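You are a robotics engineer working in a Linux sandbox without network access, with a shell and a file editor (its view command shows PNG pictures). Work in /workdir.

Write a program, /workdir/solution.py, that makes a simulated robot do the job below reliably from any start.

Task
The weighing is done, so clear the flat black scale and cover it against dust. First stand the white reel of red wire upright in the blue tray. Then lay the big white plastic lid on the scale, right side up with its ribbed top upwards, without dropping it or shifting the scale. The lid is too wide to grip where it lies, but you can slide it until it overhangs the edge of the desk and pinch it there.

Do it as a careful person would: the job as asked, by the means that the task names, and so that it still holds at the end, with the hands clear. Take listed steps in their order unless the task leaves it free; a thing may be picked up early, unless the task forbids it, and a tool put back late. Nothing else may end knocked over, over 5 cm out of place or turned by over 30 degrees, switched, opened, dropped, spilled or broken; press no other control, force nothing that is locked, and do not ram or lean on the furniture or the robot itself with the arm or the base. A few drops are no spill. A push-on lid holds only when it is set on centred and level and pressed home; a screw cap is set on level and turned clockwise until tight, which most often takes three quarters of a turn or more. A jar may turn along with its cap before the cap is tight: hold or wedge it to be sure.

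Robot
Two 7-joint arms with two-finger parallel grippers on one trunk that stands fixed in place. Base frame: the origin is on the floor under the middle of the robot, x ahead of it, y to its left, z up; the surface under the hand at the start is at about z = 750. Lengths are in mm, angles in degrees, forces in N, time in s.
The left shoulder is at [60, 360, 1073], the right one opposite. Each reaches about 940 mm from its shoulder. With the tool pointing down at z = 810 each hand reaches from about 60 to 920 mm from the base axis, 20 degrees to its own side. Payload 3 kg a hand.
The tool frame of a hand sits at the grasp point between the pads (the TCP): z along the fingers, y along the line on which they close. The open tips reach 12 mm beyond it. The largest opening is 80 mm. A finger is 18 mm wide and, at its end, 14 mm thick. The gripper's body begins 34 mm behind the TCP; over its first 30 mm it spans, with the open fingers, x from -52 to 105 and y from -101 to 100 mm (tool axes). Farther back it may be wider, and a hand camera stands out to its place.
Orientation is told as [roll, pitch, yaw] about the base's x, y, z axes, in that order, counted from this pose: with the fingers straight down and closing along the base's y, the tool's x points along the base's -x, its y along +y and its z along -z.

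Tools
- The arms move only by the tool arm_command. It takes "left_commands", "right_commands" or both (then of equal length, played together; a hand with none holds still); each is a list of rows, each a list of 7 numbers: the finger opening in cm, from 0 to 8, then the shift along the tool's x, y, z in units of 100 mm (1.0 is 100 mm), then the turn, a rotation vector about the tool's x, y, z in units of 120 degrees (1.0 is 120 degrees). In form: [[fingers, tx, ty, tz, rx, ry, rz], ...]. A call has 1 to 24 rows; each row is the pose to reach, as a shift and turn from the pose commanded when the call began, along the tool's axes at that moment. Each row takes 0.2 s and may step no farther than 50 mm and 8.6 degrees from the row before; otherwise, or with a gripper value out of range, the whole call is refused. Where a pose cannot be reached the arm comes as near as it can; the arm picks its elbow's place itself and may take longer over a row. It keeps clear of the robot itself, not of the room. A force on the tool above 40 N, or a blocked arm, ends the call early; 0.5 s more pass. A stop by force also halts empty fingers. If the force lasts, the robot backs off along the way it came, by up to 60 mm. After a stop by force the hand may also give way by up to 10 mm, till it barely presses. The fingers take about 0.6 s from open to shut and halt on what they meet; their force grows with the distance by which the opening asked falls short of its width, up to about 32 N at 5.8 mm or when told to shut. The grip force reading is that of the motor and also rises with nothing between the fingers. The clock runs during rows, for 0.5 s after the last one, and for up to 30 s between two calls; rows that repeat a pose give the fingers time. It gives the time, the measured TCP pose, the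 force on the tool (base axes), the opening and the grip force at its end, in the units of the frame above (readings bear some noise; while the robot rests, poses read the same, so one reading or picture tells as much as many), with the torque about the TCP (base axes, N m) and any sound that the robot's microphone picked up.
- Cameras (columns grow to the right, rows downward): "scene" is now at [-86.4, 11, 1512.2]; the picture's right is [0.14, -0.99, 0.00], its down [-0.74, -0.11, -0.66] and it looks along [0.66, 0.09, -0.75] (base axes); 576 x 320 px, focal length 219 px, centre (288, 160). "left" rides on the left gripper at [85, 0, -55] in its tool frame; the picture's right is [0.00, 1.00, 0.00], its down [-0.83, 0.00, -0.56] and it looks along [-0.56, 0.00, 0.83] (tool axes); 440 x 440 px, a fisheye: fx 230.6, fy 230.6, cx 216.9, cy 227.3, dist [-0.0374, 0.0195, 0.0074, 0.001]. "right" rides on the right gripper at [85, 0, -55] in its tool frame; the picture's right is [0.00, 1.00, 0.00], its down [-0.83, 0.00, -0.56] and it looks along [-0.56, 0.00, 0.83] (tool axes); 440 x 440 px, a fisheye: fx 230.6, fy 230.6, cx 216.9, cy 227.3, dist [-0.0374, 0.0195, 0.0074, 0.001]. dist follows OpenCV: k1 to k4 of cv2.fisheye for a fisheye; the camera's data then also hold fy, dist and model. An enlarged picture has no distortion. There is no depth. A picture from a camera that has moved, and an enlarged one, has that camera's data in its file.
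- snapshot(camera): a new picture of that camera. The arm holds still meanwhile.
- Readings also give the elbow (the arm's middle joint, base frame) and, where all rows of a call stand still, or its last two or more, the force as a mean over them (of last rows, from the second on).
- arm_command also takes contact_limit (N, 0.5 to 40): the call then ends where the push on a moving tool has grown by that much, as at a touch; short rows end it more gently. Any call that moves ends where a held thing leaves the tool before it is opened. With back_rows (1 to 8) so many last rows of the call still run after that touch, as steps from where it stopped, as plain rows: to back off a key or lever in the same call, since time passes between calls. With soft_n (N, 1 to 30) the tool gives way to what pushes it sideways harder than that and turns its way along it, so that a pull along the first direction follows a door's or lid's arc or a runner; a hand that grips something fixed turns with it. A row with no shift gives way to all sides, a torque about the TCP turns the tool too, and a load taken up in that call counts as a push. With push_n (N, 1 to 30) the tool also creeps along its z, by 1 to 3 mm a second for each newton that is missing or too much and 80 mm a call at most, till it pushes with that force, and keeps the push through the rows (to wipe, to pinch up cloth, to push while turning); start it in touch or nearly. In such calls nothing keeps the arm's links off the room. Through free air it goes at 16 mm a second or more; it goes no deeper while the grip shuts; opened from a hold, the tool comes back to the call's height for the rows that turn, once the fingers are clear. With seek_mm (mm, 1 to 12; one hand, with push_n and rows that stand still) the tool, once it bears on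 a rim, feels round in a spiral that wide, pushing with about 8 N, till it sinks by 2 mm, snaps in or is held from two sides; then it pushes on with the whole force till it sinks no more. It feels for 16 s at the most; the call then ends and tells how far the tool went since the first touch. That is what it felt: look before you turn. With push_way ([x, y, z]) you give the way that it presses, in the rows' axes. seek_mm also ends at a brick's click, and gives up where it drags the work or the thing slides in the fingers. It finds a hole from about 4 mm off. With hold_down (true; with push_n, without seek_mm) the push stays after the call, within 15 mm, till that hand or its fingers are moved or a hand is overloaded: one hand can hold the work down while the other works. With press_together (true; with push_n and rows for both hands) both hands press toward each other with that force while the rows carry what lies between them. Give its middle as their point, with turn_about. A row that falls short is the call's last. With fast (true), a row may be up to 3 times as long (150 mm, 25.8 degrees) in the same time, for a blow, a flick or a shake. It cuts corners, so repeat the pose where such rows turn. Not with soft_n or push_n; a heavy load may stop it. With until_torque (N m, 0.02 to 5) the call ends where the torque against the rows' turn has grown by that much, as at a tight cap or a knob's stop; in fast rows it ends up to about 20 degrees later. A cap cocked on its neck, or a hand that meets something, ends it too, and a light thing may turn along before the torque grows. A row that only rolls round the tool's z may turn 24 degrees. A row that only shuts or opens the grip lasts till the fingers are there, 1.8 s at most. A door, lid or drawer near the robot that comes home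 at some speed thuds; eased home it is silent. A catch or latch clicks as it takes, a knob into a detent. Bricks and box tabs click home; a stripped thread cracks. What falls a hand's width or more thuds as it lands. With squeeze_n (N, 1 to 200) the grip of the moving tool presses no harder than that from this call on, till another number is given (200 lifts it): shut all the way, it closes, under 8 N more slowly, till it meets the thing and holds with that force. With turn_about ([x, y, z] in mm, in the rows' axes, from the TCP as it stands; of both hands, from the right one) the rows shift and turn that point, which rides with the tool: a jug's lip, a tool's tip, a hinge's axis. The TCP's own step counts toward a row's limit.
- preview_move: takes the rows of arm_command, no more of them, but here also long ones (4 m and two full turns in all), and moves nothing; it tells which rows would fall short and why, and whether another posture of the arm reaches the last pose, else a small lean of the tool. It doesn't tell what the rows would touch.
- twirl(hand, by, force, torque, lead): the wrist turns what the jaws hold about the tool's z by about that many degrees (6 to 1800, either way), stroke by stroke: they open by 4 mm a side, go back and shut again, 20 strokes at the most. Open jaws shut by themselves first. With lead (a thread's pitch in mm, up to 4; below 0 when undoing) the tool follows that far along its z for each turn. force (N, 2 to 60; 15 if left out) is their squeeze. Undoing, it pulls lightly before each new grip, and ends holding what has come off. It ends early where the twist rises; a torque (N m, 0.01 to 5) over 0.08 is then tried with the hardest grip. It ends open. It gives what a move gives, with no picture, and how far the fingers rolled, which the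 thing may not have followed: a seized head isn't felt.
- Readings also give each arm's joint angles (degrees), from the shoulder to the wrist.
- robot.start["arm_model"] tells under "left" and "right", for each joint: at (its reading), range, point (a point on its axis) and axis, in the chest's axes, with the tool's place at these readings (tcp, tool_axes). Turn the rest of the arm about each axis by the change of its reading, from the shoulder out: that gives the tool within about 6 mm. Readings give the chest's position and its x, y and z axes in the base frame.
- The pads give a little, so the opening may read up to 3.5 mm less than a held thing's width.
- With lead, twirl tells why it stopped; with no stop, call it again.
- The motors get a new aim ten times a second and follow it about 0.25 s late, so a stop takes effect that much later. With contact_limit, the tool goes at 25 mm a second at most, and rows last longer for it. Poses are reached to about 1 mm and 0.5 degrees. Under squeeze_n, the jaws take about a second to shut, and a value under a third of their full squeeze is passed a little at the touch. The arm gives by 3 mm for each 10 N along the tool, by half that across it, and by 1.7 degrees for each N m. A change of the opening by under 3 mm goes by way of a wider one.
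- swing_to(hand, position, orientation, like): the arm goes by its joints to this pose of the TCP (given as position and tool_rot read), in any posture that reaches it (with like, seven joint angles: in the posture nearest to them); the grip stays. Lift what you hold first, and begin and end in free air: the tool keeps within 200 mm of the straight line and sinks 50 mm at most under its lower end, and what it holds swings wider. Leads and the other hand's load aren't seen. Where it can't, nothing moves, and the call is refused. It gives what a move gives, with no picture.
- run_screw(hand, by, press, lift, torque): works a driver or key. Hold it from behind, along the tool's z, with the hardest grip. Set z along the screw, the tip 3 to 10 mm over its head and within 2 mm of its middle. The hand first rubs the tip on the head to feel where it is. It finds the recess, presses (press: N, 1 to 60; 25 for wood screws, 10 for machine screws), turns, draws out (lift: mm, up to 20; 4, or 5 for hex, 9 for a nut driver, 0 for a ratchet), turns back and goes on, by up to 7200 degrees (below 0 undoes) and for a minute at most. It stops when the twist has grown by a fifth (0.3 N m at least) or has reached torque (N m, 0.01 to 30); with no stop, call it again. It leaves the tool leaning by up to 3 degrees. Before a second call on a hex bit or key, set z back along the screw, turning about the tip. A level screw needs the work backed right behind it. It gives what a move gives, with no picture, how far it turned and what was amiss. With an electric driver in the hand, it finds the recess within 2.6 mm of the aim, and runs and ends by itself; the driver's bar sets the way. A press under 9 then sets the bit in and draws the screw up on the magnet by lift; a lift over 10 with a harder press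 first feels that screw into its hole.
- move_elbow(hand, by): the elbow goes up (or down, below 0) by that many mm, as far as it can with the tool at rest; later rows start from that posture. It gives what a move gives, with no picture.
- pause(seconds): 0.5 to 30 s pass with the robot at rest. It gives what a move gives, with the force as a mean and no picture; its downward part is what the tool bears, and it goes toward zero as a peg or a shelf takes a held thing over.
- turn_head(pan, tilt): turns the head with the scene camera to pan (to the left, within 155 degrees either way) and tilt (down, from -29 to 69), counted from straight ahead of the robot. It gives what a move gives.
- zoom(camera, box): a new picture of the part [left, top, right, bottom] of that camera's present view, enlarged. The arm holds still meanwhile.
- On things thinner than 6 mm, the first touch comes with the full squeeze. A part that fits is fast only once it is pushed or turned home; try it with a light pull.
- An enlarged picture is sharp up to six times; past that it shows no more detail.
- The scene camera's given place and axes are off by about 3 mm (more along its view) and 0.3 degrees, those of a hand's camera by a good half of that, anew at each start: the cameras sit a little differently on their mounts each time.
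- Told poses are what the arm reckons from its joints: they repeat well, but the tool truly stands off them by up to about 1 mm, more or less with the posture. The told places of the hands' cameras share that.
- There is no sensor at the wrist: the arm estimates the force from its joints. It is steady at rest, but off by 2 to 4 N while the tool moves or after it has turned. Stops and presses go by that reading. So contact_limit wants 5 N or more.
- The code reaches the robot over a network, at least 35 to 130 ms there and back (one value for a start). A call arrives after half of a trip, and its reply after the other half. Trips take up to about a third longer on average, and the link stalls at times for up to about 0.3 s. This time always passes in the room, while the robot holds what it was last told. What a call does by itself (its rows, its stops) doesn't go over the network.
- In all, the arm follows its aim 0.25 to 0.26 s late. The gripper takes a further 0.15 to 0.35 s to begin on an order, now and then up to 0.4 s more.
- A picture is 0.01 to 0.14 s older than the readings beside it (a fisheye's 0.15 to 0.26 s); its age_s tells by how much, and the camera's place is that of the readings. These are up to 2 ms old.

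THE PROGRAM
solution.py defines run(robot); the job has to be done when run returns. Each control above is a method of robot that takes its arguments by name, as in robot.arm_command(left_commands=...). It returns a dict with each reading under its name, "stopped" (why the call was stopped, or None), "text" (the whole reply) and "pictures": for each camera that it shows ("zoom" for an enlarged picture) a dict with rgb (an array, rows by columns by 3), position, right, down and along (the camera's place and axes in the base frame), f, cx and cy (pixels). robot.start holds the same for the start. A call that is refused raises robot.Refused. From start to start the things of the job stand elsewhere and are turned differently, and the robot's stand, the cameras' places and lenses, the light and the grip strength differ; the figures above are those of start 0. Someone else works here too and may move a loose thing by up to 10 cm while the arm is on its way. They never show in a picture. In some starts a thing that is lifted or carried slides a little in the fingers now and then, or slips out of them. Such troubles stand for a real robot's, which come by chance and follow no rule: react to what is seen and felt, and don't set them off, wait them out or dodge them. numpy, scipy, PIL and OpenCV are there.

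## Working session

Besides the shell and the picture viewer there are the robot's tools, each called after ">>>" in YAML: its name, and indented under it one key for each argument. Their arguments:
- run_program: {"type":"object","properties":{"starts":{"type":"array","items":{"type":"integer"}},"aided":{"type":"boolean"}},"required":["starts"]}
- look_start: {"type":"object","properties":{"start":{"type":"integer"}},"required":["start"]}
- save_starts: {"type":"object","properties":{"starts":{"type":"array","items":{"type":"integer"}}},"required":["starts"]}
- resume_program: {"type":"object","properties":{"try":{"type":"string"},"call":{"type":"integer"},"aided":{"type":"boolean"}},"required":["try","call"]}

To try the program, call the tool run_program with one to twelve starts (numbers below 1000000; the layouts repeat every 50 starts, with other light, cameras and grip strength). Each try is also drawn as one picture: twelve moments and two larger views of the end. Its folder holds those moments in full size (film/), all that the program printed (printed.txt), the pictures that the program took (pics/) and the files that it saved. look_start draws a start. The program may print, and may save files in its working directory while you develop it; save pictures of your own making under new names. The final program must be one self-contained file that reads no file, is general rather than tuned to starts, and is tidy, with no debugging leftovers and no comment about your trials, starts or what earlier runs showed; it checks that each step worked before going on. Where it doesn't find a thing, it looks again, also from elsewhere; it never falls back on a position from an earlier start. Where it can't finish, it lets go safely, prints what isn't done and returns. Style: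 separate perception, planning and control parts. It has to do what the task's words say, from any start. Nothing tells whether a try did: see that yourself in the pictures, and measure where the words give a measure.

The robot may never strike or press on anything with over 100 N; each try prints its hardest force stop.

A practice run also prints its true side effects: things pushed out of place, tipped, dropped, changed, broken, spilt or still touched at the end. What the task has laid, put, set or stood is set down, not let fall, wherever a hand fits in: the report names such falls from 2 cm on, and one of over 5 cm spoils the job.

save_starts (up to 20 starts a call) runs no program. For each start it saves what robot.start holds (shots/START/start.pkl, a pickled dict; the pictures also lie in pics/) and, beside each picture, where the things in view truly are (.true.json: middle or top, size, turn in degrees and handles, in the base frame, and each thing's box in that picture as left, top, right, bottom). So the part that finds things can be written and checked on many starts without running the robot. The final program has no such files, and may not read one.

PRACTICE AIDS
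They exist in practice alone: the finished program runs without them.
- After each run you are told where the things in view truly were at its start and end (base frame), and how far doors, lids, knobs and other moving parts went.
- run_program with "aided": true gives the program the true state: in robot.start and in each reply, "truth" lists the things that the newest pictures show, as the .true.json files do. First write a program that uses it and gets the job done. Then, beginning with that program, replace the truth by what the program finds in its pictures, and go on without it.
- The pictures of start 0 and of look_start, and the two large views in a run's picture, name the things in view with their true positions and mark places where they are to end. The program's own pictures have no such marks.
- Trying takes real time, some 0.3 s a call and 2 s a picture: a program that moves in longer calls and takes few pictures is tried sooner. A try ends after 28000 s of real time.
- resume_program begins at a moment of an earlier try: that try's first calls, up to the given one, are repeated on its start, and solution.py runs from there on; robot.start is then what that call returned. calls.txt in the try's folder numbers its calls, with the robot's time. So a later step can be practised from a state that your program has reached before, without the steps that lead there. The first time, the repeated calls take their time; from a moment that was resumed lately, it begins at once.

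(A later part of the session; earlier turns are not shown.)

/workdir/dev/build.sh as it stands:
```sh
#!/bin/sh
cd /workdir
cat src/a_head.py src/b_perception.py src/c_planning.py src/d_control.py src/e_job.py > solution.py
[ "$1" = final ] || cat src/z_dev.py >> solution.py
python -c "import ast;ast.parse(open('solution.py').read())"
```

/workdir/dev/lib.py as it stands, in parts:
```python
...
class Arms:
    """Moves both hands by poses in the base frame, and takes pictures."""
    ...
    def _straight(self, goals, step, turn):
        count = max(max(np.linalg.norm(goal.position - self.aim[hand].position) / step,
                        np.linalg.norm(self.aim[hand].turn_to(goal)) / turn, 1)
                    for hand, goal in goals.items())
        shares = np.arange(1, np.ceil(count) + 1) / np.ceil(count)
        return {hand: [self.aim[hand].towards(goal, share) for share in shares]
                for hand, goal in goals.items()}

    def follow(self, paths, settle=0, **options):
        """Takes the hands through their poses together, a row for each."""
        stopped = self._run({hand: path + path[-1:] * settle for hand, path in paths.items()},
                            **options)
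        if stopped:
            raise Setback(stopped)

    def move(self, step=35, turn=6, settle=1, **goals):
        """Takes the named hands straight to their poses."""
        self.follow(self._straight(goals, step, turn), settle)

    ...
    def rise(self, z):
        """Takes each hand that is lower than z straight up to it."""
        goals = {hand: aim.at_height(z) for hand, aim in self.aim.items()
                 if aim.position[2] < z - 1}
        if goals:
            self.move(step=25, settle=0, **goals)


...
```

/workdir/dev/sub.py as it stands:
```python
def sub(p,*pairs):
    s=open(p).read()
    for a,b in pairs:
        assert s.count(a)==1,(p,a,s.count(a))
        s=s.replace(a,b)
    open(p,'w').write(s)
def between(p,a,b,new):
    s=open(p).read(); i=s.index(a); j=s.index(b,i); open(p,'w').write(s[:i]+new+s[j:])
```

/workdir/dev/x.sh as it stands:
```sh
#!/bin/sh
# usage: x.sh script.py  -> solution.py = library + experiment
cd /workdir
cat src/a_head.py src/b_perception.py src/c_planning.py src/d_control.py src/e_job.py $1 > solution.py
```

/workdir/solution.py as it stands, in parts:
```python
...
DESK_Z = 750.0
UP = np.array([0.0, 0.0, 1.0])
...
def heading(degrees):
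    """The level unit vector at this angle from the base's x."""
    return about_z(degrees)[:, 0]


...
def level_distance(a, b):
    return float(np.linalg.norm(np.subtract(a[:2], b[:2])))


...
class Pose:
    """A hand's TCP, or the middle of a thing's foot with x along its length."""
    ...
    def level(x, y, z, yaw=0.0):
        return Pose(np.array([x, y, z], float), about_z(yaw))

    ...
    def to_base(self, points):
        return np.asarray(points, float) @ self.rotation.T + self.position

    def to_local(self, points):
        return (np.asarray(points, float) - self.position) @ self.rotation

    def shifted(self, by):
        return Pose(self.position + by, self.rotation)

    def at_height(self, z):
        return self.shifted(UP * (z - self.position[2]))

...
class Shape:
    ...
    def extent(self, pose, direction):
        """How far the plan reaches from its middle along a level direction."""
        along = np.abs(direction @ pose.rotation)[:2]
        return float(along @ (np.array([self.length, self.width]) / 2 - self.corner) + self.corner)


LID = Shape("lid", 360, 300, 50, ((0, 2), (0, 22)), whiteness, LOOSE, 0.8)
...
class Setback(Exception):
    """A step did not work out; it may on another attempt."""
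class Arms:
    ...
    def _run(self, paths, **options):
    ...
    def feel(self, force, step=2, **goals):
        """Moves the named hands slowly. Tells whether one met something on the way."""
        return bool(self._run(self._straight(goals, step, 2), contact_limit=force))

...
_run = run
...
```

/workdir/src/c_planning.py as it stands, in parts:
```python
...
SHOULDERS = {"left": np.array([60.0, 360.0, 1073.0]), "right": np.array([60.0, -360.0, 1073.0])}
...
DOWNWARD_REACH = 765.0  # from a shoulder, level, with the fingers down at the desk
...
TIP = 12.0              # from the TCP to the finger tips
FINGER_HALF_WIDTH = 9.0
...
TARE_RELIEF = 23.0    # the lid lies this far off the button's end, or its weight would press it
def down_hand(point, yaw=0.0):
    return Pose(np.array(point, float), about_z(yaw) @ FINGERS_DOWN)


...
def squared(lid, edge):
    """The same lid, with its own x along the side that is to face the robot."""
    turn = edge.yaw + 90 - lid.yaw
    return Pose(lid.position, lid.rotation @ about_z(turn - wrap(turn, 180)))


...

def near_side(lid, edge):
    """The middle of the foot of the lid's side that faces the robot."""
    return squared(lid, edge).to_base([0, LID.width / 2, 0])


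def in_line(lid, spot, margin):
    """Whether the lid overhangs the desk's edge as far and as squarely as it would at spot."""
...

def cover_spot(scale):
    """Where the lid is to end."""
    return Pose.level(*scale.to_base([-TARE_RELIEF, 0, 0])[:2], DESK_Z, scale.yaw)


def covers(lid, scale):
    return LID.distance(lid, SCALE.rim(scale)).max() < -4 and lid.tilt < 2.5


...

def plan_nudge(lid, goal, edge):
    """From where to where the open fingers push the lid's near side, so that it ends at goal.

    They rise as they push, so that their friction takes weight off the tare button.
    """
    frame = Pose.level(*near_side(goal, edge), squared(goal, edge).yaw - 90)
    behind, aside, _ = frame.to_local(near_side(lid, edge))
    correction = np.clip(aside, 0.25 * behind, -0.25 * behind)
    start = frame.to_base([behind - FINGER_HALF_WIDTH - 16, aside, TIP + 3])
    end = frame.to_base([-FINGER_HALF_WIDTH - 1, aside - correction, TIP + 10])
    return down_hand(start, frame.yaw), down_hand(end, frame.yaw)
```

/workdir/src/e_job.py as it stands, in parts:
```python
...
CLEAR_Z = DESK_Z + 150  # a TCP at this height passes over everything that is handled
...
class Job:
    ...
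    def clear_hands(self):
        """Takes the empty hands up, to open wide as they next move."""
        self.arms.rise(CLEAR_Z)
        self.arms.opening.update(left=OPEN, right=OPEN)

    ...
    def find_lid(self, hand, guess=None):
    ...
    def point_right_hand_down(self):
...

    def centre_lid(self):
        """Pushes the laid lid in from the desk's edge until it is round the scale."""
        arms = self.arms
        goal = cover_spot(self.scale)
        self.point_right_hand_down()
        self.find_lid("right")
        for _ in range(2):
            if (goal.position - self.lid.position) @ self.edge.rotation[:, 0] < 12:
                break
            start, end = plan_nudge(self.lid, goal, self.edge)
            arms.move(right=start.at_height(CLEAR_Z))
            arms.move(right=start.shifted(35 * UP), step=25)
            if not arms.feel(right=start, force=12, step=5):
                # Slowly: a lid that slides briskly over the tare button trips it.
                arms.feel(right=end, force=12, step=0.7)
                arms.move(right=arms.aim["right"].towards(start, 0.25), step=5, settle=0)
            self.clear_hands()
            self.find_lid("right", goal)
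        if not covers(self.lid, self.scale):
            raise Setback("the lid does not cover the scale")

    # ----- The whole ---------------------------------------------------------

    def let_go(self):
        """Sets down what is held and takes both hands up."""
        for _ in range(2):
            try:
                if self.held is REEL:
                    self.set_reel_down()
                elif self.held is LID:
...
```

>>> run_program:
  starts: [101,102,105,108,110,114,117,121]

```text
start 101: the program ran to its end; ended at 187 s after 106 calls; force stops 0; side effects: none; picture: runs/039_start101/film.png
truly, at the start (base frame, mm): red wire reel middle [510.0, 202.0, 791.0], turned -90.0 degrees; blue board tray top [790.0, -50.0, 752.0], turned -90.0 degrees; box lid middle [486.0, -180.0, 762.0], turned 76.0 degrees; parts scale middle [510.0, 220.0, 759.0], turned 180.0 degrees; parts scale tare button middle [455.0, 306.0, 769.0], slid to -0.0 (shut 0.0, open 2.0); blue board tray middle [790.0, -50.0, 761.0], turned -90.0 degrees; pliers middle [643.0, 468.0, 758.0], turned -84.0 degrees; bench supply voltage knob middle [846.0, 246.0, 812.0], turned to 0.0 degrees (shut 0.0, open 270.0)
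truly, at the end (base frame, mm): red wire reel middle [791.0, -52.0, 775.0], turned -118.0 degrees; blue board tray top [790.0, -50.0, 752.0], turned -90.0 degrees; box lid middle [503.0, 197.0, 764.0], turned 90.0 degrees; blue board tray middle [790.0, -50.0, 761.0], turned -90.0 degrees; supply lead plug middle [720.0, 115.0, 753.0], turned -90.0 degrees; driver power lead middle [921.0, -58.0, 752.0]; number 4 gate lead middle [923.0, -60.0, 752.0]; number 2 gate lead middle [933.0, -59.0, 753.0]; number 3 gate lead middle [938.0, -54.0, 753.0]; number 1 gate lead middle [942.0, -50.0, 752.0]; 4A gate lead plug middle [947.0, -152.0, 753.0], turned -110.0 degrees; green plug middle [891.0, -260.0, 753.0], turned -53.0 degrees; red plug middle [956.0, -13.0, 753.0], turned 122.0 degrees; driver board middle [940.0, -205.0, 760.0], turned 91.0 degrees; 2A gate lead plug middle [963.0, -128.0, 753.0], turned 52.0 degrees; 3A gate lead plug middle [960.0, -147.0, 753.0], turned -133.0 degrees
truly, parts that move: parts scale tare button slides from 0 (shut) to 2 (open) mm: -0 at the start, -0 to 0.4 on the way, 0.4 at the end; bench supply voltage knob turns from 0 (shut) to 270 (open) degrees: 0 at the start, 0 to 0 on the way, 0 at the end; bench supply current limit knob turns from 0 (shut) to 270 (open) degrees: 135 at the start, 135 to 135 on the way, 135 at the end; bench supply power button slides from 0 (shut) to 2 (open) mm: -0 at the start, -0 to -0 on the way, -0 at the end; kit tester function knob turns from 0 (shut) to 270 (open) degrees: 0 at the start, 0 to 0 on the way, 0 at the end; pulse rate knob turns from 0 (shut) to 270 (open) degrees: 0 at the start, 0 to 0 on the way, 0 at the end
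Done: the reel stands in the tray and the lid covers the scale.

start 102: the program ran to its end; ended at 197 s after 108 calls; force stops 0; side effects: none; picture: runs/039_start102/film.png
truly, at the start (base frame, mm): red wire reel middle [560.0, 202.0, 791.0], turned -90.0 degrees; blue board tray top [840.0, -50.0, 752.0], turned -90.0 degrees; box lid middle [570.0, -186.0, 762.0], turned 94.0 degrees; parts scale middle [560.0, 220.0, 759.0], turned 180.0 degrees; parts scale tare button middle [505.0, 306.0, 769.0], slid to -0.0 (shut 0.0, open 2.0); pliers middle [693.0, 468.0, 758.0], turned -84.0 degrees; cross screwdriver middle [845.0, 430.0, 765.0], turned -86.0 degrees; bench supply current limit knob middle [896.0, 295.0, 812.0], turned to 135.0 degrees (shut 0.0, open 270.0); bench supply voltage knob middle [896.0, 246.0, 812.0], turned to 0.0 degrees (shut 0.0, open 270.0); kit tester function knob middle [921.0, 379.0, 808.0], turned to 0.0 degrees (shut 0.0, open 270.0); practice board middle [760.0, 610.0, 753.0], turned -82.0 degrees; blue board tray middle [840.0, -50.0, 761.0], turned -90.0 degrees
truly, at the end (base frame, mm): red wire reel middle [843.0, -53.0, 775.0], turned -118.0 degrees; blue board tray top [840.0, -50.0, 752.0], turned -90.0 degrees; box lid middle [557.0, 194.0, 764.0], turned 90.0 degrees; blue board tray middle [840.0, -50.0, 761.0], turned -90.0 degrees; supply lead plug middle [770.0, 115.0, 753.0], turned -90.0 degrees; driver power lead middle [971.0, -58.0, 752.0]; number 4 gate lead middle [973.0, -60.0, 752.0]; number 2 gate lead middle [983.0, -59.0, 753.0]; number 3 gate lead middle [988.0, -54.0, 753.0]; number 1 gate lead middle [992.0, -50.0, 752.0]; 4A gate lead plug middle [997.0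, -152.0, 753.0], turned -110.0 degrees; green plug middle [941.0, -260.0, 753.0], turned -53.0 degrees; red plug middle [1006.0, -13.0, 753.0], turned 122.0 degrees; driver board middle [990.0, -205.0, 760.0], turned 91.0 degrees; 2A gate lead plug middle [1013.0, -128.0, 753.0], turned 52.0 degrees; 3A gate lead plug middle [1010.0, -147.0, 753.0], turned -133.0 degrees
truly, parts that move: parts scale tare button slides from 0 (shut) to 2 (open) mm: -0 at the start, -0 to 0.4 on the way, 0.4 at the end; bench supply current limit knob turns from 0 (shut) to 270 (open) degrees: 135 at the start, 135 to 135 on the way, 135 at the end; bench supply voltage knob turns from 0 (shut) to 270 (open) degrees: 0 at the start, 0 to 0 on the way, 0 at the end; kit tester function knob turns from 0 (shut) to 270 (open) degrees: 0 at the start, 0 to 0 on the way, 0 at the end; bench supply power button slides from 0 (shut) to 2 (open) mm: -0 at the start, -0 to -0 on the way, -0 at the end
! 97 feel<centre_lid<cover_scale  heard: click
! 99 feel<centre_lid<cover_scale  heard: click
Done: the reel stands in the tray and the lid covers the scale.

start 105: the program ran to its end; ended at 191 s after 113 calls; force stops 0; side effects: none; picture: runs/039_start105/film.png
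truly, at the start (base frame, mm): red wire reel middle [560.0, 252.0, 791.0], turned -90.0 degrees; blue board tray top [840.0, 0.0, 752.0], turned -90.0 degrees; box lid middle [539.0, -115.0, 762.0], turned 73.0 degrees; parts scale middle [560.0, 270.0, 759.0], turned 180.0 degrees; parts scale tare button middle [505.0, 356.0, 769.0], slid to -0.0 (shut 0.0, open 2.0); pliers middle [693.0, 518.0, 758.0], turned -84.0 degrees; blue board tray middle [840.0, 0.0, 761.0], turned -90.0 degrees; bench supply current limit knob middle [896.0, 345.0, 812.0], turned to 135.0 degrees (shut 0.0, open 270.0); bench supply voltage knob middle [896.0, 296.0, 812.0], turned to 0.0 degrees (shut 0.0, open 270.0)
truly, at the end (base frame, mm): red wire reel middle [839.0, -1.0, 775.0], turned -121.0 degrees; blue board tray top [840.0, 0.0, 752.0], turned -90.0 degrees; box lid middle [556.0, 246.0, 764.0], turned 90.0 degrees; blue board tray middle [840.0, 0.0, 761.0], turned -90.0 degrees; supply lead plug middle [770.0, 165.0, 753.0], turned -90.0 degrees; driver power lead middle [971.0, -8.0, 752.0]; number 4 gate lead middle [973.0, -10.0, 752.0]; number 2 gate lead middle [983.0, -9.0, 753.0]; number 3 gate lead middle [988.0, -4.0, 753.0]; number 1 gate lead middle [992.0, 0.0, 752.0]; 4A gate lead plug middle [997.0, -102.0, 753.0], turned -110.0 degrees; green plug middle [941.0, -210.0, 753.0], turned -53.0 degrees; driver board middle [990.0, -155.0, 760.0], turned 91.0 degrees; red plug middle [1006.0, 37.0, 753.0], turned 122.0 degrees; 2A gate lead plug middle [1013.0, -78.0, 753.0], turned 52.0 degrees; 3A gate lead plug middle [1010.0, -97.0, 753.0], turned -133.0 degrees
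truly, parts that move: parts scale tare button slides from 0 (shut) to 2 (open) mm: -0 at the start, -0 to 0.4 on the way, 0.4 at the end; bench supply current limit knob turns from 0 (shut) to 270 (open) degrees: 135 at the start, 135 to 135 on the way, 135 at the end; bench supply voltage knob turns from 0 (shut) to 270 (open) degrees: 0 at the start, 0 to 0 on the way, 0 at the end; bench supply power button slides from 0 (shut) to 2 (open) mm: -0 at the start, -0 to -0 on the way, -0 at the end; kit tester function knob turns from 0 (shut) to 270 (open) degrees: 0 at the start, 0 to 0 on the way, 0 at the end; pulse rate knob turns from 0 (shut) to 270 (open) degrees: 0 at the start, 0 to 0 on the way, 0 at the end
Done: the reel stands in the tray and the lid covers the scale.

start 108: the program ran to its end; ended at 231 s after 124 calls; force stops 0; side effects: none; picture: runs/039_start108/film.png
truly, at the start (base frame, mm): red wire reel middle [510.0, 152.0, 791.0], turned -90.0 degrees; blue board tray top [790.0, -100.0, 752.0], turned -90.0 degrees; box lid middle [477.0, -207.0, 762.0], turned 179.0 degrees; parts scale middle [510.0, 170.0, 759.0], turned 180.0 degrees; parts scale tare button middle [455.0, 256.0, 769.0], slid to -0.0 (shut 0.0, open 2.0); pliers middle [643.0, 418.0, 758.0], turned -84.0 degrees; bench supply current limit knob middle [846.0, 245.0, 812.0], turned to 135.0 degrees (shut 0.0, open 270.0); bench supply voltage knob middle [846.0, 196.0, 812.0], turned to 0.0 degrees (shut 0.0, open 270.0); blue board tray middle [790.0, -100.0, 761.0], turned -90.0 degrees; cross screwdriver middle [795.0, 380.0, 765.0], turned -86.0 degrees; kit tester function knob middle [871.0, 329.0, 808.0], turned to 0.0 degrees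 (shut 0.0, open 270.0); black supply lead middle [837.0, 122.0, 752.0]; bench supply middle [923.0, 220.0, 815.0], turned -90.0 degrees; red supply lead middle [844.0, 116.0, 752.0]
truly, at the end (base frame, mm): red wire reel middle [792.0, -100.0, 775.0], turned -119.0 degrees; blue board tray top [790.0, -100.0, 752.0], turned -90.0 degrees; box lid middle [505.0, 147.0, 764.0], turned 90.0 degrees; blue board tray middle [790.0, -100.0, 761.0], turned -90.0 degrees; supply lead plug middle [720.0, 65.0, 753.0], turned -90.0 degrees; driver power lead middle [921.0, -108.0, 752.0]; number 4 gate lead middle [923.0, -110.0, 752.0]; number 2 gate lead middle [933.0, -109.0, 753.0]; number 3 gate lead middle [938.0, -104.0, 753.0]; number 1 gate lead middle [942.0, -100.0, 752.0]; 4A gate lead plug middle [947.0, -202.0, 753.0], turned -110.0 degrees; red plug middle [956.0, -63.0, 753.0], turned 122.0 degrees; green plug middle [891.0, -310.0, 753.0], turned -53.0 degrees; 2A gate lead plug middle [963.0, -178.0, 753.0], turned 52.0 degrees; 3A gate lead plug middle [960.0, -197.0, 753.0], turned -133.0 degrees; driver board middle [940.0, -255.0, 760.0], turned 91.0 degrees
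truly, parts that move: parts scale tare button slides from 0 (shut) to 2 (open) mm: -0 at the start, -0 to 0.4 on the way, 0.4 at the end; bench supply current limit knob turns from 0 (shut) to 270 (open) degrees: 135 at the start, 135 to 135 on the way, 135 at the end; bench supply voltage knob turns from 0 (shut) to 270 (open) degrees: 0 at the start, 0 to 0 on the way, 0 at the end; kit tester function knob turns from 0 (shut) to 270 (open) degrees: 0 at the start, 0 to 0 on the way, 0 at the end; bench supply power button slides from 0 (shut) to 2 (open) mm: -0 at the start, -0 to -0 on the way, -0 at the end
! 115 feel<centre_lid<cover_scale  heard: click
Done: the reel stands in the tray and the lid covers the scale.

start 110: the program ran to its end; ended at 213 s after 125 calls; force stops 0; side effects: none; picture: runs/039_start110/film.png
truly, at the start (base frame, mm): red wire reel middle [560.0, 202.0, 791.0], turned -90.0 degrees; blue board tray top [840.0, -50.0, 752.0], turned -90.0 degrees; box lid middle [559.0, -188.0, 762.0], turned -114.0 degrees; parts scale middle [560.0, 220.0, 759.0], turned 180.0 degrees; parts scale tare button middle [505.0, 306.0, 769.0], slid to -0.0 (shut 0.0, open 2.0); pliers middle [693.0, 468.0, 758.0], turned -84.0 degrees; blue board tray middle [840.0, -50.0, 761.0], turned -90.0 degrees
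truly, at the end (base frame, mm): red wire reel middle [836.0, -51.0, 775.0], turned -116.0 degrees; blue board tray top [840.0, -50.0, 752.0], turned -90.0 degrees; box lid middle [559.0, 196.0, 764.0], turned -90.0 degrees; blue board tray middle [840.0, -50.0, 761.0], turned -90.0 degrees; supply lead plug middle [770.0, 115.0, 753.0], turned -90.0 degrees; driver power lead middle [971.0, -58.0, 752.0]; number 4 gate lead middle [973.0, -60.0, 752.0]; number 2 gate lead middle [983.0, -59.0, 753.0]; number 3 gate lead middle [988.0, -54.0, 753.0]; number 1 gate lead middle [992.0, -50.0, 752.0]; 4A gate lead plug middle [997.0, -152.0, 753.0], turned -110.0 degrees; green plug middle [941.0, -260.0, 753.0], turned -53.0 degrees; red plug middle [1006.0, -13.0, 753.0], turned 122.0 degrees; 2A gate lead plug middle [1013.0, -128.0, 753.0], turned 52.0 degrees; driver board middle [990.0, -205.0, 760.0], turned 91.0 degrees; 3A gate lead plug middle [1010.0, -147.0, 753.0], turned -133.0 degrees
truly, parts that move: parts scale tare button slides from 0 (shut) to 2 (open) mm: -0 at the start, -0 to 0.4 on the way, 0.4 at the end; bench supply voltage knob turns from 0 (shut) to 270 (open) degrees: 0 at the start, 0 to 0 on the way, 0 at the end; bench supply current limit knob turns from 0 (shut) to 270 (open) degrees: 135 at the start, 135 to 135 on the way, 135 at the end; bench supply power button slides from 0 (shut) to 2 (open) mm: -0 at the start, -0 to -0 on the way, -0 at the end; kit tester function knob turns from 0 (shut) to 270 (open) degrees: 0 at the start, 0 to 0 on the way, 0 at the end
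Done: the reel stands in the tray and the lid covers the scale.

start 114: the program ran to its end; ended at 188 s after 106 calls; force stops 0; side effects: none; picture: runs/039_start114/film.png
truly, at the start (base frame, mm): red wire reel middle [560.0, 202.0, 791.0], turned -90.0 degrees; blue board tray top [840.0, -50.0, 752.0], turned -90.0 degrees; box lid middle [608.0, -233.0, 762.0], turned 94.0 degrees; parts scale middle [560.0, 220.0, 759.0], turned 180.0 degrees; parts scale tare button middle [505.0, 306.0, 769.0], slid to -0.0 (shut 0.0, open 2.0)
truly, at the end (base frame, mm): red wire reel middle [843.0, -50.0, 775.0], turned -117.0 degrees; blue board tray top [840.0, -50.0, 752.0], turned -90.0 degrees; box lid middle [558.0, 196.0, 764.0], turned 90.0 degrees; blue board tray middle [840.0, -50.0, 761.0], turned -90.0 degrees; supply lead plug middle [770.0, 115.0, 753.0], turned -90.0 degrees; driver power lead middle [971.0, -58.0, 752.0]; number 4 gate lead middle [973.0, -60.0, 752.0]; number 2 gate lead middle [983.0, -59.0, 753.0]; number 3 gate lead middle [988.0, -54.0, 753.0]; number 1 gate lead middle [992.0, -50.0, 752.0]; 4A gate lead plug middle [997.0, -152.0, 753.0], turned -110.0 degrees; green plug middle [941.0, -260.0, 753.0], turned -53.0 degrees; red plug middle [1006.0, -13.0, 753.0], turned 122.0 degrees; 2A gate lead plug middle [1013.0, -128.0, 753.0], turned 52.0 degrees; driver board middle [990.0, -205.0, 760.0], turned 91.0 degrees; 3A gate lead plug middle [1010.0, -147.0, 753.0], turned -133.0 degrees
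truly, parts that move: parts scale tare button slides from 0 (shut) to 2 (open) mm: -0 at the start, -0 to 0.4 on the way, 0.4 at the end; bench supply voltage knob turns from 0 (shut) to 270 (open) degrees: 0 at the start, 0 to 0 on the way, 0 at the end; bench supply current limit knob turns from 0 (shut) to 270 (open) degrees: 135 at the start, 135 to 135 on the way, 135 at the end; bench supply power button slides from 0 (shut) to 2 (open) mm: -0 at the start, -0 to -0 on the way, -0 at the end; kit tester function knob turns from 0 (shut) to 270 (open) degrees: 0 at the start, 0 to 0 on the way, 0 at the end
! 97 feel<centre_lid<cover_scale  heard: click
Done: the reel stands in the tray and the lid covers the scale.

start 117: the program ran to its end; ended at 192 s after 108 calls; force stops 0; side effects: none; picture: runs/039_start117/film.png
truly, at the start (base frame, mm): red wire reel middle [560.0, 202.0, 791.0], turned -90.0 degrees; blue board tray top [840.0, -50.0, 752.0], turned -90.0 degrees; box lid middle [541.0, -163.0, 762.0], turned 101.0 degrees; parts scale middle [560.0, 220.0, 759.0], turned 180.0 degrees; parts scale tare button middle [505.0, 306.0, 769.0], slid to -0.0 (shut 0.0, open 2.0); pliers middle [693.0, 468.0, 758.0], turned -84.0 degrees
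truly, at the end (base frame, mm): red wire reel middle [841.0, -50.0, 775.0], turned -117.0 degrees; blue board tray top [840.0, -50.0, 752.0], turned -90.0 degrees; box lid middle [558.0, 195.0, 764.0], turned 90.0 degrees; blue board tray middle [840.0, -50.0, 761.0], turned -90.0 degrees; supply lead plug middle [770.0, 115.0, 753.0], turned -90.0 degrees; driver power lead middle [971.0, -58.0, 752.0]; number 4 gate lead middle [973.0, -60.0, 752.0]; number 2 gate lead middle [983.0, -59.0, 753.0]; number 3 gate lead middle [988.0, -54.0, 753.0]; number 1 gate lead middle [992.0, -50.0, 752.0]; 4A gate lead plug middle [997.0, -152.0, 753.0], turned -110.0 degrees; red plug middle [1006.0, -13.0, 753.0], turned 122.0 degrees; green plug middle [941.0, -260.0, 753.0], turned -53.0 degrees; 2A gate lead plug middle [1013.0, -128.0, 753.0], turned 52.0 degrees; 3A gate lead plug middle [1010.0, -147.0, 753.0], turned -133.0 degrees; driver board middle [990.0, -205.0, 760.0], turned 91.0 degrees
truly, parts that move: parts scale tare button slides from 0 (shut) to 2 (open) mm: -0 at the start, -0 to 0.4 on the way, 0.4 at the end; bench supply voltage knob turns from 0 (shut) to 270 (open) degrees: 0 at the start, 0 to 0 on the way, 0 at the end; bench supply current limit knob turns from 0 (shut) to 270 (open) degrees: 135 at the start, 135 to 135 on the way, 135 at the end; bench supply power button slides from 0 (shut) to 2 (open) mm: -0 at the start, -0 to -0 on the way, -0 at the end; kit tester function knob turns from 0 (shut) to 270 (open) degrees: 0 at the start, 0 to 0 on the way, 0 at the end
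Done: the reel stands in the tray and the lid covers the scale.

start 121: the program ran to its end; ended at 191 s after 106 calls; force stops 0; side effects: none; picture: runs/039_start121/film.png
truly, at the start (base frame, mm): red wire reel middle [560.0, 202.0, 791.0], turned -90.0 degrees; blue board tray top [840.0, -50.0, 752.0], turned -90.0 degrees; box lid middle [559.0, -217.0, 762.0], turned -99.0 degrees; parts scale middle [560.0, 220.0, 759.0], turned -180.0 degrees; parts scale tare button middle [505.0, 306.0, 769.0], slid to -0.0 (shut 0.0, open 2.0); pliers middle [693.0, 468.0, 758.0], turned -84.0 degrees; blue board tray middle [840.0, -50.0, 761.0], turned -90.0 degrees; bench supply current limit knob middle [896.0, 295.0, 812.0], turned to 135.0 degrees (shut 0.0, open 270.0); cross screwdriver middle [845.0, 430.0, 765.0], turned -86.0 degrees; bench supply voltage knob middle [896.0, 246.0, 812.0], turned to 0.0 degrees (shut 0.0, open 270.0); supply lead plug middle [770.0, 115.0, 753.0], turned -90.0 degrees; kit tester function knob middle [921.0, 379.0, 808.0], turned to 0.0 degrees (shut 0.0, open 270.0); practice board middle [760.0, 610.0, 753.0], turned -82.0 degrees; driver board middle [990.0, -205.0, 760.0], turned 92.0 degrees; number 4 gate lead middle [973.0, -60.0, 752.0]; black supply lead middle [887.0, 172.0, 752.0]
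truly, at the end (base frame, mm): red wire reel middle [836.0, -51.0, 775.0], turned -117.0 degrees; blue board tray top [840.0, -50.0, 752.0], turned -90.0 degrees; box lid middle [557.0, 197.0, 764.0], turned -90.0 degrees; blue board tray middle [840.0, -50.0, 761.0], turned -90.0 degrees; supply lead plug middle [770.0, 115.0, 753.0], turned -90.0 degrees; driver power lead middle [971.0, -58.0, 752.0]; number 4 gate lead middle [973.0, -60.0, 752.0]; number 2 gate lead middle [983.0, -59.0, 753.0]; number 3 gate lead middle [988.0, -54.0, 753.0]; number 1 gate lead middle [992.0, -50.0, 752.0]; 4A gate lead plug middle [997.0, -152.0, 753.0], turned -110.0 degrees; green plug middle [941.0, -260.0, 753.0], turned -53.0 degrees; red plug middle [1006.0, -13.0, 753.0], turned 122.0 degrees; 2A gate lead plug middle [1013.0, -127.0, 753.0], turned 52.0 degrees; driver board middle [990.0, -205.0, 760.0], turned 92.0 degrees; 3A gate lead plug middle [1010.0, -147.0, 753.0], turned -133.0 degrees
truly, parts that move: parts scale tare button slides from 0 (shut) to 2 (open) mm: -0 at the start, -0 to 0.4 on the way, 0.4 at the end; bench supply current limit knob turns from 0 (shut) to 270 (open) degrees: 135 at the start, 135 to 135 on the way, 135 at the end; bench supply voltage knob turns from 0 (shut) to 270 (open) degrees: 0 at the start, 0 to 0 on the way, 0 at the end; kit tester function knob turns from 0 (shut) to 270 (open) degrees: 0 at the start, 0 to 0 on the way, 0 at the end; bench supply power button slides from 0 (shut) to 2 (open) mm: -0 at the start, -0 to -0 on the way, -0 at the end; pulse rate knob turns from 0 (shut) to 270 (open) degrees: 0 at the start, 0 to 0 on the way, 0 at the end; pulse width knob turns from 0 (shut) to 270 (open) degrees: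 0 at the start, 0 to 0 on the way, 0 at the end
Done: the reel stands in the tray and the lid covers the scale.
```

```bash
cd /workdir; grep -n "TARE_RELIEF =" src/*.py; for r in runs/039_start*; do echo == $r; grep "feel<centre_lid" $r/log.txt | sed -E 's/feel<centre_lid<cover_scale//; s/w[0-9.]+ g0//; s/q\[[^]]*\]//' | cut -c1-120; done
```

```text
src/c_planning.py:34:TARE_RELIEF = 23.0    # the lid lies this far off the button's end, or its weight would press it
== runs/039_start101
93 t152  r [275.8, 198.1, 765.1]  F[1.2, -2.1, -1.3]   
94 t157  r [292.9, 198.0, 767.3]  F[-0.9, 1.0, -0.8]   
95 t163  r [309.2, 197.5, 768.8]  F[-0.9, -0.2, 0.8]   
96 t168  r [325.8, 197.9, 769.8]  F[0.2, -1.6, -0.2]   
97 t174  r [341.9, 198.2, 771.9]  F[0.0, 1.6, -0.3]   
98 t175  r [344.0, 198.2, 771.9]  F[0.0, 0.4, 0.1]   
== runs/039_start102
95 t161  r [331.6, 198.3, 764.8]  F[0.3, 0.0, 0.5]   
96 t167  r [348.0, 197.6, 765.7]  F[-0.8, -1.7, 1.0]   
97 t172  r [364.8, 196.3, 767.7]  F[-2.1, 1.4, -1.5]   heard: click
98 t178  r [381.3, 195.5, 769.4]  F[0.4, 0.7, -0.1]   
99 t183  r [397.4, 194.2, 770.7]  F[-0.1, -0.8, 0.5]   heard: click
100 t184  r [398.6, 194.2, 771.9]  F[0.0, -0.4, -0.2]   
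== runs/039_start105
100 t156  r [329.9, 248.1, 764.4]  F[1.9, -0.4, 0.5]   
101 t162  r [347.1, 248.2, 766.0]  F[-2.2, -0.1, -0.6]   
102 t167  r [363.6, 247.5, 767.4]  F[-0.5, 0.4, 0.1]   
103 t172  r [380.1, 247.0, 769.3]  F[0.6, 1.0, 0.3]   
104 t178  r [397.1, 246.6, 771.6]  F[-0.8, 0.3, -0.4]   
105 t179  r [398.1, 246.5, 771.3]  F[-0.1, -0.5, -0.1]   
== runs/039_start108
112 t197  r [279.8, 147.6, 766.0]  F[0.9, -0.4, 0.5]   
113 t202  r [297.0, 146.9, 767.2]  F[-1.2, 0.2, -0.2]   
114 t208  r [312.9, 146.2, 769.2] w79.9 g1 F[0.6, -1.0, -1.2]   
115 t213  r [329.4, 146.9, 770.5]  F[-0.9, 1.3, 0.7]   heard: click
116 t218  r [346.2, 146.3, 772.3]  F[-0.5, 0.6, 0.7]   
== runs/039_start110
113 t179  r [335.5, 200.9, 765.5]  F[-0.4, 2.7, -0.4]   
114 t185  r [351.5, 199.2, 767.2]  F[-0.6, -1.2, 0.2]   
115 t190  r [368.3, 197.7, 769.3]  F[-1.9, -0.4, 0.3]   
116 t196  r [384.5, 195.1, 770.7]  F[0.8, -0.5, 0.5]   
117 t200  r [399.6, 194.0, 772.4]  F[-1.3, -1.5, -3.3]   
== runs/039_start114
94 t155  r [333.6, 198.2, 764.6]  F[1.2, 0.8, 2.2]   
95 t160  r [349.9, 197.5, 766.6]  F[-2.6, -0.5, -3.2]   
96 t165  r [366.1, 196.7, 767.8]  F[-1.3, 1.1, 0.7]   
97 t171  r [383.4, 196.3, 770.1]  F[0.4, -0.9, 0.2]   heard: click
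98 t176  r [399.0, 195.4, 771.5]  F[-1.1, 0.7, -0.1]   
== runs/039_start117
95 t156  r [327.1, 197.5, 765.0]  F[-0.7, -1.1, 0.6]   
96 t161  r [343.8, 197.1, 766.0]  F[-2.1, 0.7, -2.1]   
97 t166  r [360.7, 196.1, 767.7]  F[0.9, 0.8, 1.6]   
98 t172  r [377.2, 195.8, 769.7]  F[-0.1, 0.2, -1.9]   
99 t177  r [393.9, 195.8, 770.8]  F[-2.6, -1.1, 0.6]   
100 t179  r [398.9, 194.9, 771.8]  F[1.5, 2.1, -0.3]   
== runs/039_start121
93 t156  r [325.6, 198.5, 764.6]  F[-0.7, 0.2, 0.3]   
94 t161  r [342.0, 197.7, 766.8]  F[-0.5, 0.3, 0.5]   
95 t166  r [358.7, 197.1, 768.0]  F[1.4, -0.7, -1.2]   
96 t172  r [375.5, 196.7, 770.3]  F[-1.5, 0.6, -0.5]   
97 t177  r [392.0, 196.5, 771.3]  F[-1.0, 0.2, 0.5]   
98 t179  r [397.9, 196.5, 772.2]  F[0.0, -0.3, -0.9]   
```

```bash
cd /workdir; for s in 102 108 114; do echo == $s; grep -B1 -A1 "snapshot right look<views_over<find_lid" runs/039_start$s/log.txt | grep " lid (" | tail -2 | cut -c1-120; done
```

```text
== 102
     lid ([507.1, 198.2, 751.3], 90.0, 'tilt 0.6 seen 1.00 sup 1.00 spr 0.37') 
     lid ([557.4, 194.0, 751.7], 90.0, 'tilt 0.8 seen 1.00 sup 1.00 spr 0.36') 
== 108
     lid ([455.9, 147.7, 754.3], -89.8, 'tilt 0.2 seen 1.00 sup 1.00 spr 0.37') 
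     lid ([506.6, 146.1, 753.9], 90.0, 'tilt 0.4 seen 1.00 sup 1.00 spr 0.36') 
== 114
     lid ([508.7, 199.0, 755.6], 90.0, 'tilt 0.4 seen 1.00 sup 1.00 spr 0.37') 
     lid ([557.9, 196.6, 754.7], 89.8, 'tilt 0.6 seen 1.00 sup 1.00 spr 0.35') 
```

```bash
cd /workdir; tail -12 runs/039_start101/calls.txt; cat > dev/e7.py <<'EOF'


def run(robot):
    a = Arms(robot)
    X, YS = 503, 220
    L = lambda y, z: down_hand([X, y, z], 90)
    R = lambda y, z: down_hand([X, y, z], 90)
    ly = lambda off: YS - off + 180 + 10      # left TCP touching the lid at this offset
    ry = lambda off: YS - off - 180 - 10
    a.move(left=L(ly(5), 900), right=R(ry(55), 900))
    a.move(left=L(ly(5), 800), right=R(ry(55), 800))
    a.move(left=L(ly(5), 768), right=R(ry(55), 772), step=5)
    tally = {}
    variants = [(0, 0.7), (-8, 0.7), (-8, 2.0), (0, 2.0)]
    for k in range(24):
        drop, step = variants[k % 4]
        a.move(left=L(ly(42), 768), step=1.8)
        a.move(left=L(ly(8), 768), right=R(ry(46), 772), step=5)
        marks = ''
        path = a._straight({'right': R(ry(18), 772 + drop)}, step, 2)['right']
        n = len(path)
        for part in (path[:n // 2], path[n // 2:]):
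            a.follow({'right': part}, contact_limit=12)
            marks += 'C' if 'click' in a.reading['text'] else '.'
        a.move(right=R(ry(55), 772 + drop), step=4)
        marks += 'C' if 'click' in a.reading['text'] else '.'
        a.move(right=R(ry(55), 772), step=4)
        tally.setdefault((drop, step), []).append(marks)
    for v, m in tally.items(): print(v, m)
    a.rise(950)
EOF
dev/x.sh dev/e7.py
```

```text
95 162.8 s arm_command
96 168.1 s arm_command
97 173.5 s arm_command
98 174.7 s arm_command
99 176.0 s arm_command
100 177.8 s arm_command
101 180.1 s arm_command
102 180.2 s snapshot
103 181.2 s arm_command
104 186.4 s swing_to
105 186.4 s snapshot
106 186.5 s snapshot
```

>>> resume_program:
  try: "039_start101"
  call: 102

```text
start 101: the program crashed; ended at 239 s after 19 calls; force stops 0; side effects: none; picture: runs/040_start101/film.png
truly, at the start (base frame, mm): red wire reel middle [510.0, 202.0, 791.0], turned -90.0 degrees; blue board tray top [790.0, -50.0, 752.0], turned -90.0 degrees; box lid middle [486.0, -180.0, 762.0], turned 76.0 degrees; parts scale middle [510.0, 220.0, 759.0], turned 180.0 degrees; parts scale tare button middle [455.0, 306.0, 769.0], slid to -0.0 (shut 0.0, open 2.0); blue board tray middle [790.0, -50.0, 761.0], turned -90.0 degrees; pliers middle [643.0, 468.0, 758.0], turned -84.0 degrees; bench supply voltage knob middle [846.0, 246.0, 812.0], turned to 0.0 degrees (shut 0.0, open 270.0)
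truly, at the end (base frame, mm): red wire reel middle [791.0, -52.0, 775.0], turned -118.0 degrees; blue board tray top [790.0, -50.0, 752.0], turned -90.0 degrees; box lid middle [502.0, 199.0, 764.0], turned 90.0 degrees; parts scale middle [510.0, 220.0, 759.0], turned 180.0 degrees; parts scale tare button middle [455.0, 306.0, 769.0], slid to 0.5 (shut 0.0, open 2.0); pliers middle [643.0, 468.0, 758.0], turned -84.0 degrees; supply lead plug middle [720.0, 115.0, 753.0], turned -90.0 degrees; blue board tray middle [790.0, -50.0, 761.0], turned -90.0 degrees; practice board middle [710.0, 610.0, 753.0], turned -82.0 degrees; cross screwdriver middle [795.0, 430.0, 765.0], turned -86.0 degrees; bench supply current limit knob middle [846.0, 295.0, 812.0], turned to 135.0 degrees (shut 0.0, open 270.0); black supply lead middle [837.0, 172.0, 752.0]; kit tester function knob middle [871.0, 379.0, 808.0], turned to 0.0 degrees (shut 0.0, open 270.0); red supply lead middle [844.0, 166.0, 752.0]; bench supply voltage knob middle [846.0, 246.0, 812.0], turned to 0.0 degrees (shut 0.0, open 270.0); brass wool middle [810.0, 655.0, 764.0], turned -90.0 degrees
truly, parts that move: parts scale tare button slides from 0 (shut) to 2 (open) mm: -0 at the start, -0 to 0.6 on the way, 0.5 at the end; bench supply voltage knob turns from 0 (shut) to 270 (open) degrees: 0 at the start, 0 to 0 on the way, 0 at the end; bench supply current limit knob turns from 0 (shut) to 270 (open) degrees: 135 at the start, 135 to 135 on the way, 135 at the end; kit tester function knob turns from 0 (shut) to 270 (open) degrees: 0 at the start, 0 to 0 on the way, 0 at the end
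Traceback (most recent call last):
  File "solution.py", line 1291, in run
    a.follow({'right': part}, contact_limit=12)
    ~~~~~~~~^^^^^^^^^^^^^^^^^^^^^^^^^^^^^^^^^^^
  File "solution.py", line 806, in follow
    raise Setback(stopped)
<run_path>.Setback: stopped in row 8 (right hand): the force on the tool changed by as much as was asked; the commanded pose now lies on the row's line, as far along as the tool got
```

```bash
cd /workdir; python - <<'EOF'
exec(open('dev/sub.py').read())
sub('dev/e7.py',
 ("variants = [(0, 0.7), (-8, 0.7), (-8, 2.0), (0, 2.0)]", "variants = [(0, 0.7), (-3, 0.7), (3, 0.7), (0, 0.35)]"),
 ("range(24)", "range(32)"),
 ("""            a.follow({'right': part}, contact_limit=12)
            marks += 'C' if 'click' in a.reading['text'] else '.'
""", """            heard = stop = False
            for i in range(0, len(part), 24):
                stop |= bool(a._run({'right': part[i:i + 24]}, contact_limit=12))
                heard |= 'click' in a.reading['text']
            marks += 'S' if stop else 'C' if heard else '.'
"""),
 ("R(ry(18), 772 + drop)", "R(ry(21), 772 + drop)"),
 ("    a.rise(950)", "    a.rise(950)\n    print(a.reading['time'])"))
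EOF
dev/x.sh dev/e7.py; tail -32 solution.py | head -5
```

```text
def run(robot):
    a = Arms(robot)
    X, YS = 503, 220
    L = lambda y, z: down_hand([X, y, z], 90)
    R = lambda y, z: down_hand([X, y, z], 90)
```

>>> resume_program:
  try: "039_start101"
  call: 102

```text
start 101: the program ran to its end; ended at 850 s after 212 calls; force stops 0; side effects: none; picture: runs/041_start101/film.png
truly, at the start (base frame, mm): red wire reel middle [510.0, 202.0, 791.0], turned -90.0 degrees; blue board tray top [790.0, -50.0, 752.0], turned -90.0 degrees; box lid middle [486.0, -180.0, 762.0], turned 76.0 degrees; parts scale middle [510.0, 220.0, 759.0], turned 180.0 degrees; parts scale tare button middle [455.0, 306.0, 769.0], slid to -0.0 (shut 0.0, open 2.0); blue board tray middle [790.0, -50.0, 761.0], turned -90.0 degrees; pliers middle [643.0, 468.0, 758.0], turned -84.0 degrees; bench supply voltage knob middle [846.0, 246.0, 812.0], turned to 0.0 degrees (shut 0.0, open 270.0)
truly, at the end (base frame, mm): red wire reel middle [791.0, -52.0, 775.0], turned -118.0 degrees; blue board tray top [790.0, -50.0, 752.0], turned -90.0 degrees; box lid middle [522.0, 197.0, 764.0], turned 90.0 degrees; pliers middle [643.0, 468.0, 758.0], turned -84.0 degrees; supply lead plug middle [720.0, 115.0, 753.0], turned -90.0 degrees; blue board tray middle [790.0, -50.0, 761.0], turned -90.0 degrees; cross screwdriver middle [795.0, 430.0, 765.0], turned -86.0 degrees; practice board middle [710.0, 610.0, 753.0], turned -82.0 degrees; kit tester function knob middle [871.0, 379.0, 808.0], turned to 0.0 degrees (shut 0.0, open 270.0); bench supply voltage knob middle [846.0, 246.0, 812.0], turned to 0.0 degrees (shut 0.0, open 270.0); black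 supply lead middle [837.0, 172.0, 752.0]; red supply lead middle [844.0, 166.0, 752.0]; tone generator pitch knob middle [881.0, 563.0, 795.0], turned to 0.0 degrees (shut 0.0, open 270.0); brass wool middle [810.0, 655.0, 764.0], turned -90.0 degrees; tip cleaner tin middle [810.0, 655.0, 760.0], turned -90.0 degrees
truly, parts that move: parts scale tare button slides from 0 (shut) to 2 (open) mm: -0 at the start, -0 to -0 on the way, -0 at the end; bench supply voltage knob turns from 0 (shut) to 270 (open) degrees: 0 at the start, 0 to 0 on the way, 0 at the end; bench supply current limit knob turns from 0 (shut) to 270 (open) degrees: 135 at the start, 135 to 135 on the way, 135 at the end; kit tester function knob turns from 0 (shut) to 270 (open) degrees: 0 at the start, 0 to 0 on the way, 0 at the end; tone generator pitch knob turns from 0 (shut) to 270 (open) degrees: 0 at the start, 0 to 0 on the way, 0 at the end
(0, 0.7) ['...', '...', '...', '...', '...', '...', '...', '...']
(-3, 0.7) ['...', '...', '...', '...', '...', '...', '...', '...']
(3, 0.7) ['...', '...', '...', '...', '...', '...', '.C.', '.C.']
(0, 0.35) ['...', '...', '...', '...', '...', '...', '...', '...']
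849.8
```

```bash
cd /workdir; cat > /tmp/ed.py <<'EOF'
exec(open('dev/sub.py').read())
sub('src/c_planning.py',
 ("TARE_RELIEF = 23.0    # the lid lies this far off the button's end, or its weight would press it\n",
  "TARE_RELIEF = 26.0     # the lid ends this far off the button's end, or its weight would press it\n"
  "SLIDING_RELIEF = 42.0  # and keeps this far off while it is laid and pushed in over the button\n"),
 ('''def near_side(lid, edge):
    """The middle of the foot of the lid's side that faces the robot."""
    return squared(lid, edge).to_base([0, LID.width / 2, 0])


''', ''),
 ('''def cover_spot(scale):
    """Where the lid is to end."""
    return Pose.level(*scale.to_base([-TARE_RELIEF, 0, 0])[:2], DESK_Z, scale.yaw)
''', '''def cover_spot(scale, relief=SLIDING_RELIEF):
    """Where the lid lies over the scale, shifted by relief away from the tare button's end."""
    return Pose.level(*scale.to_base([-relief, 0, 0])[:2], DESK_Z, scale.yaw)
'''))
between('src/c_planning.py', 'def plan_nudge(', '    return down_hand(start, frame.yaw), down_hand(end, frame.yaw)', '@@')
s = open('src/c_planning.py').read()
i = s.index('@@')
s = s[:i] + '''def plan_nudge(lid, goal, yaw):
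    """From where to where the open fingers push the lid along yaw, so that it ends at goal."""
    frame = Pose.level(*goal.position, yaw)
    behind, aside, _ = frame.to_local(lid.position)
    correction = np.clip(aside, 0.25 * behind, -0.25 * behind)
    touching = LID.extent(goal, heading(yaw)) + FINGER_HALF_WIDTH + 1
    start = frame.to_base([behind - touching - 15, aside, TIP + 6])
    end = frame.to_base([-touching, aside - correction, TIP + 6])
    return down_hand(start, yaw), down_hand(end, yaw)


'''
open('src/c_planning.py', 'w').write(s)
s = open('src/e_job.py').read()
i, j = s.index('    def centre_lid(self):'), s.index('    # ----- The whole')
s = s[:i] + '''    def centre_lid(self):
        """Pushes the laid lid in from the desk's edge, then along the scale towards its middle."""
        self.point_right_hand_down()
        self.find_lid("right")
        goal = cover_spot(self.scale)
        self.nudge_lid(goal, squared(goal, self.edge).yaw - 90)
        self.nudge_lid(cover_spot(self.scale, TARE_RELIEF), self.scale.yaw)
        if not covers(self.lid, self.scale):
            raise Setback("the lid does not cover the scale")

    def nudge_lid(self, goal, yaw):
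        """Pushes the lid along yaw to goal, slowly: a brisk slide would trip the tare button."""
        arms = self.arms
        for _ in range(2):
            start, end = plan_nudge(self.lid, goal, yaw)
            if ((goal.position - self.lid.position) @ heading(yaw) < 8
                    or level_distance(start.position, SHOULDERS["right"]) > DOWNWARD_REACH):
                return
            arms.move(right=start.at_height(CLEAR_Z))
            arms.move(right=start.shifted(35 * UP), step=25)
            if not arms.feel(right=start, force=12, step=5):
                arms.feel(right=end, force=12, step=0.7)
                arms.move(right=arms.aim["right"].shifted(-14 * heading(yaw)), step=5, settle=0)
            self.clear_hands()
            self.find_lid("right", goal)

''' + s[j:]
open('src/e_job.py', 'w').write(s)
EOF
python /tmp/ed.py; dev/build.sh; grep -n "near_side\|@@" solution.py; tail -14 src/c_planning.py; awk 'length>100' src/[a-e]*.py
```

```text
            if DESK_Z + height < point[2]]


def plan_nudge(lid, goal, yaw):
    """From where to where the open fingers push the lid along yaw, so that it ends at goal."""
    frame = Pose.level(*goal.position, yaw)
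    behind, aside, _ = frame.to_local(lid.position)
    correction = np.clip(aside, 0.25 * behind, -0.25 * behind)
    touching = LID.extent(goal, heading(yaw)) + FINGER_HALF_WIDTH + 1
    start = frame.to_base([behind - touching - 15, aside, TIP + 6])
    end = frame.to_base([-touching, aside - correction, TIP + 6])
    return down_hand(start, yaw), down_hand(end, yaw)
```

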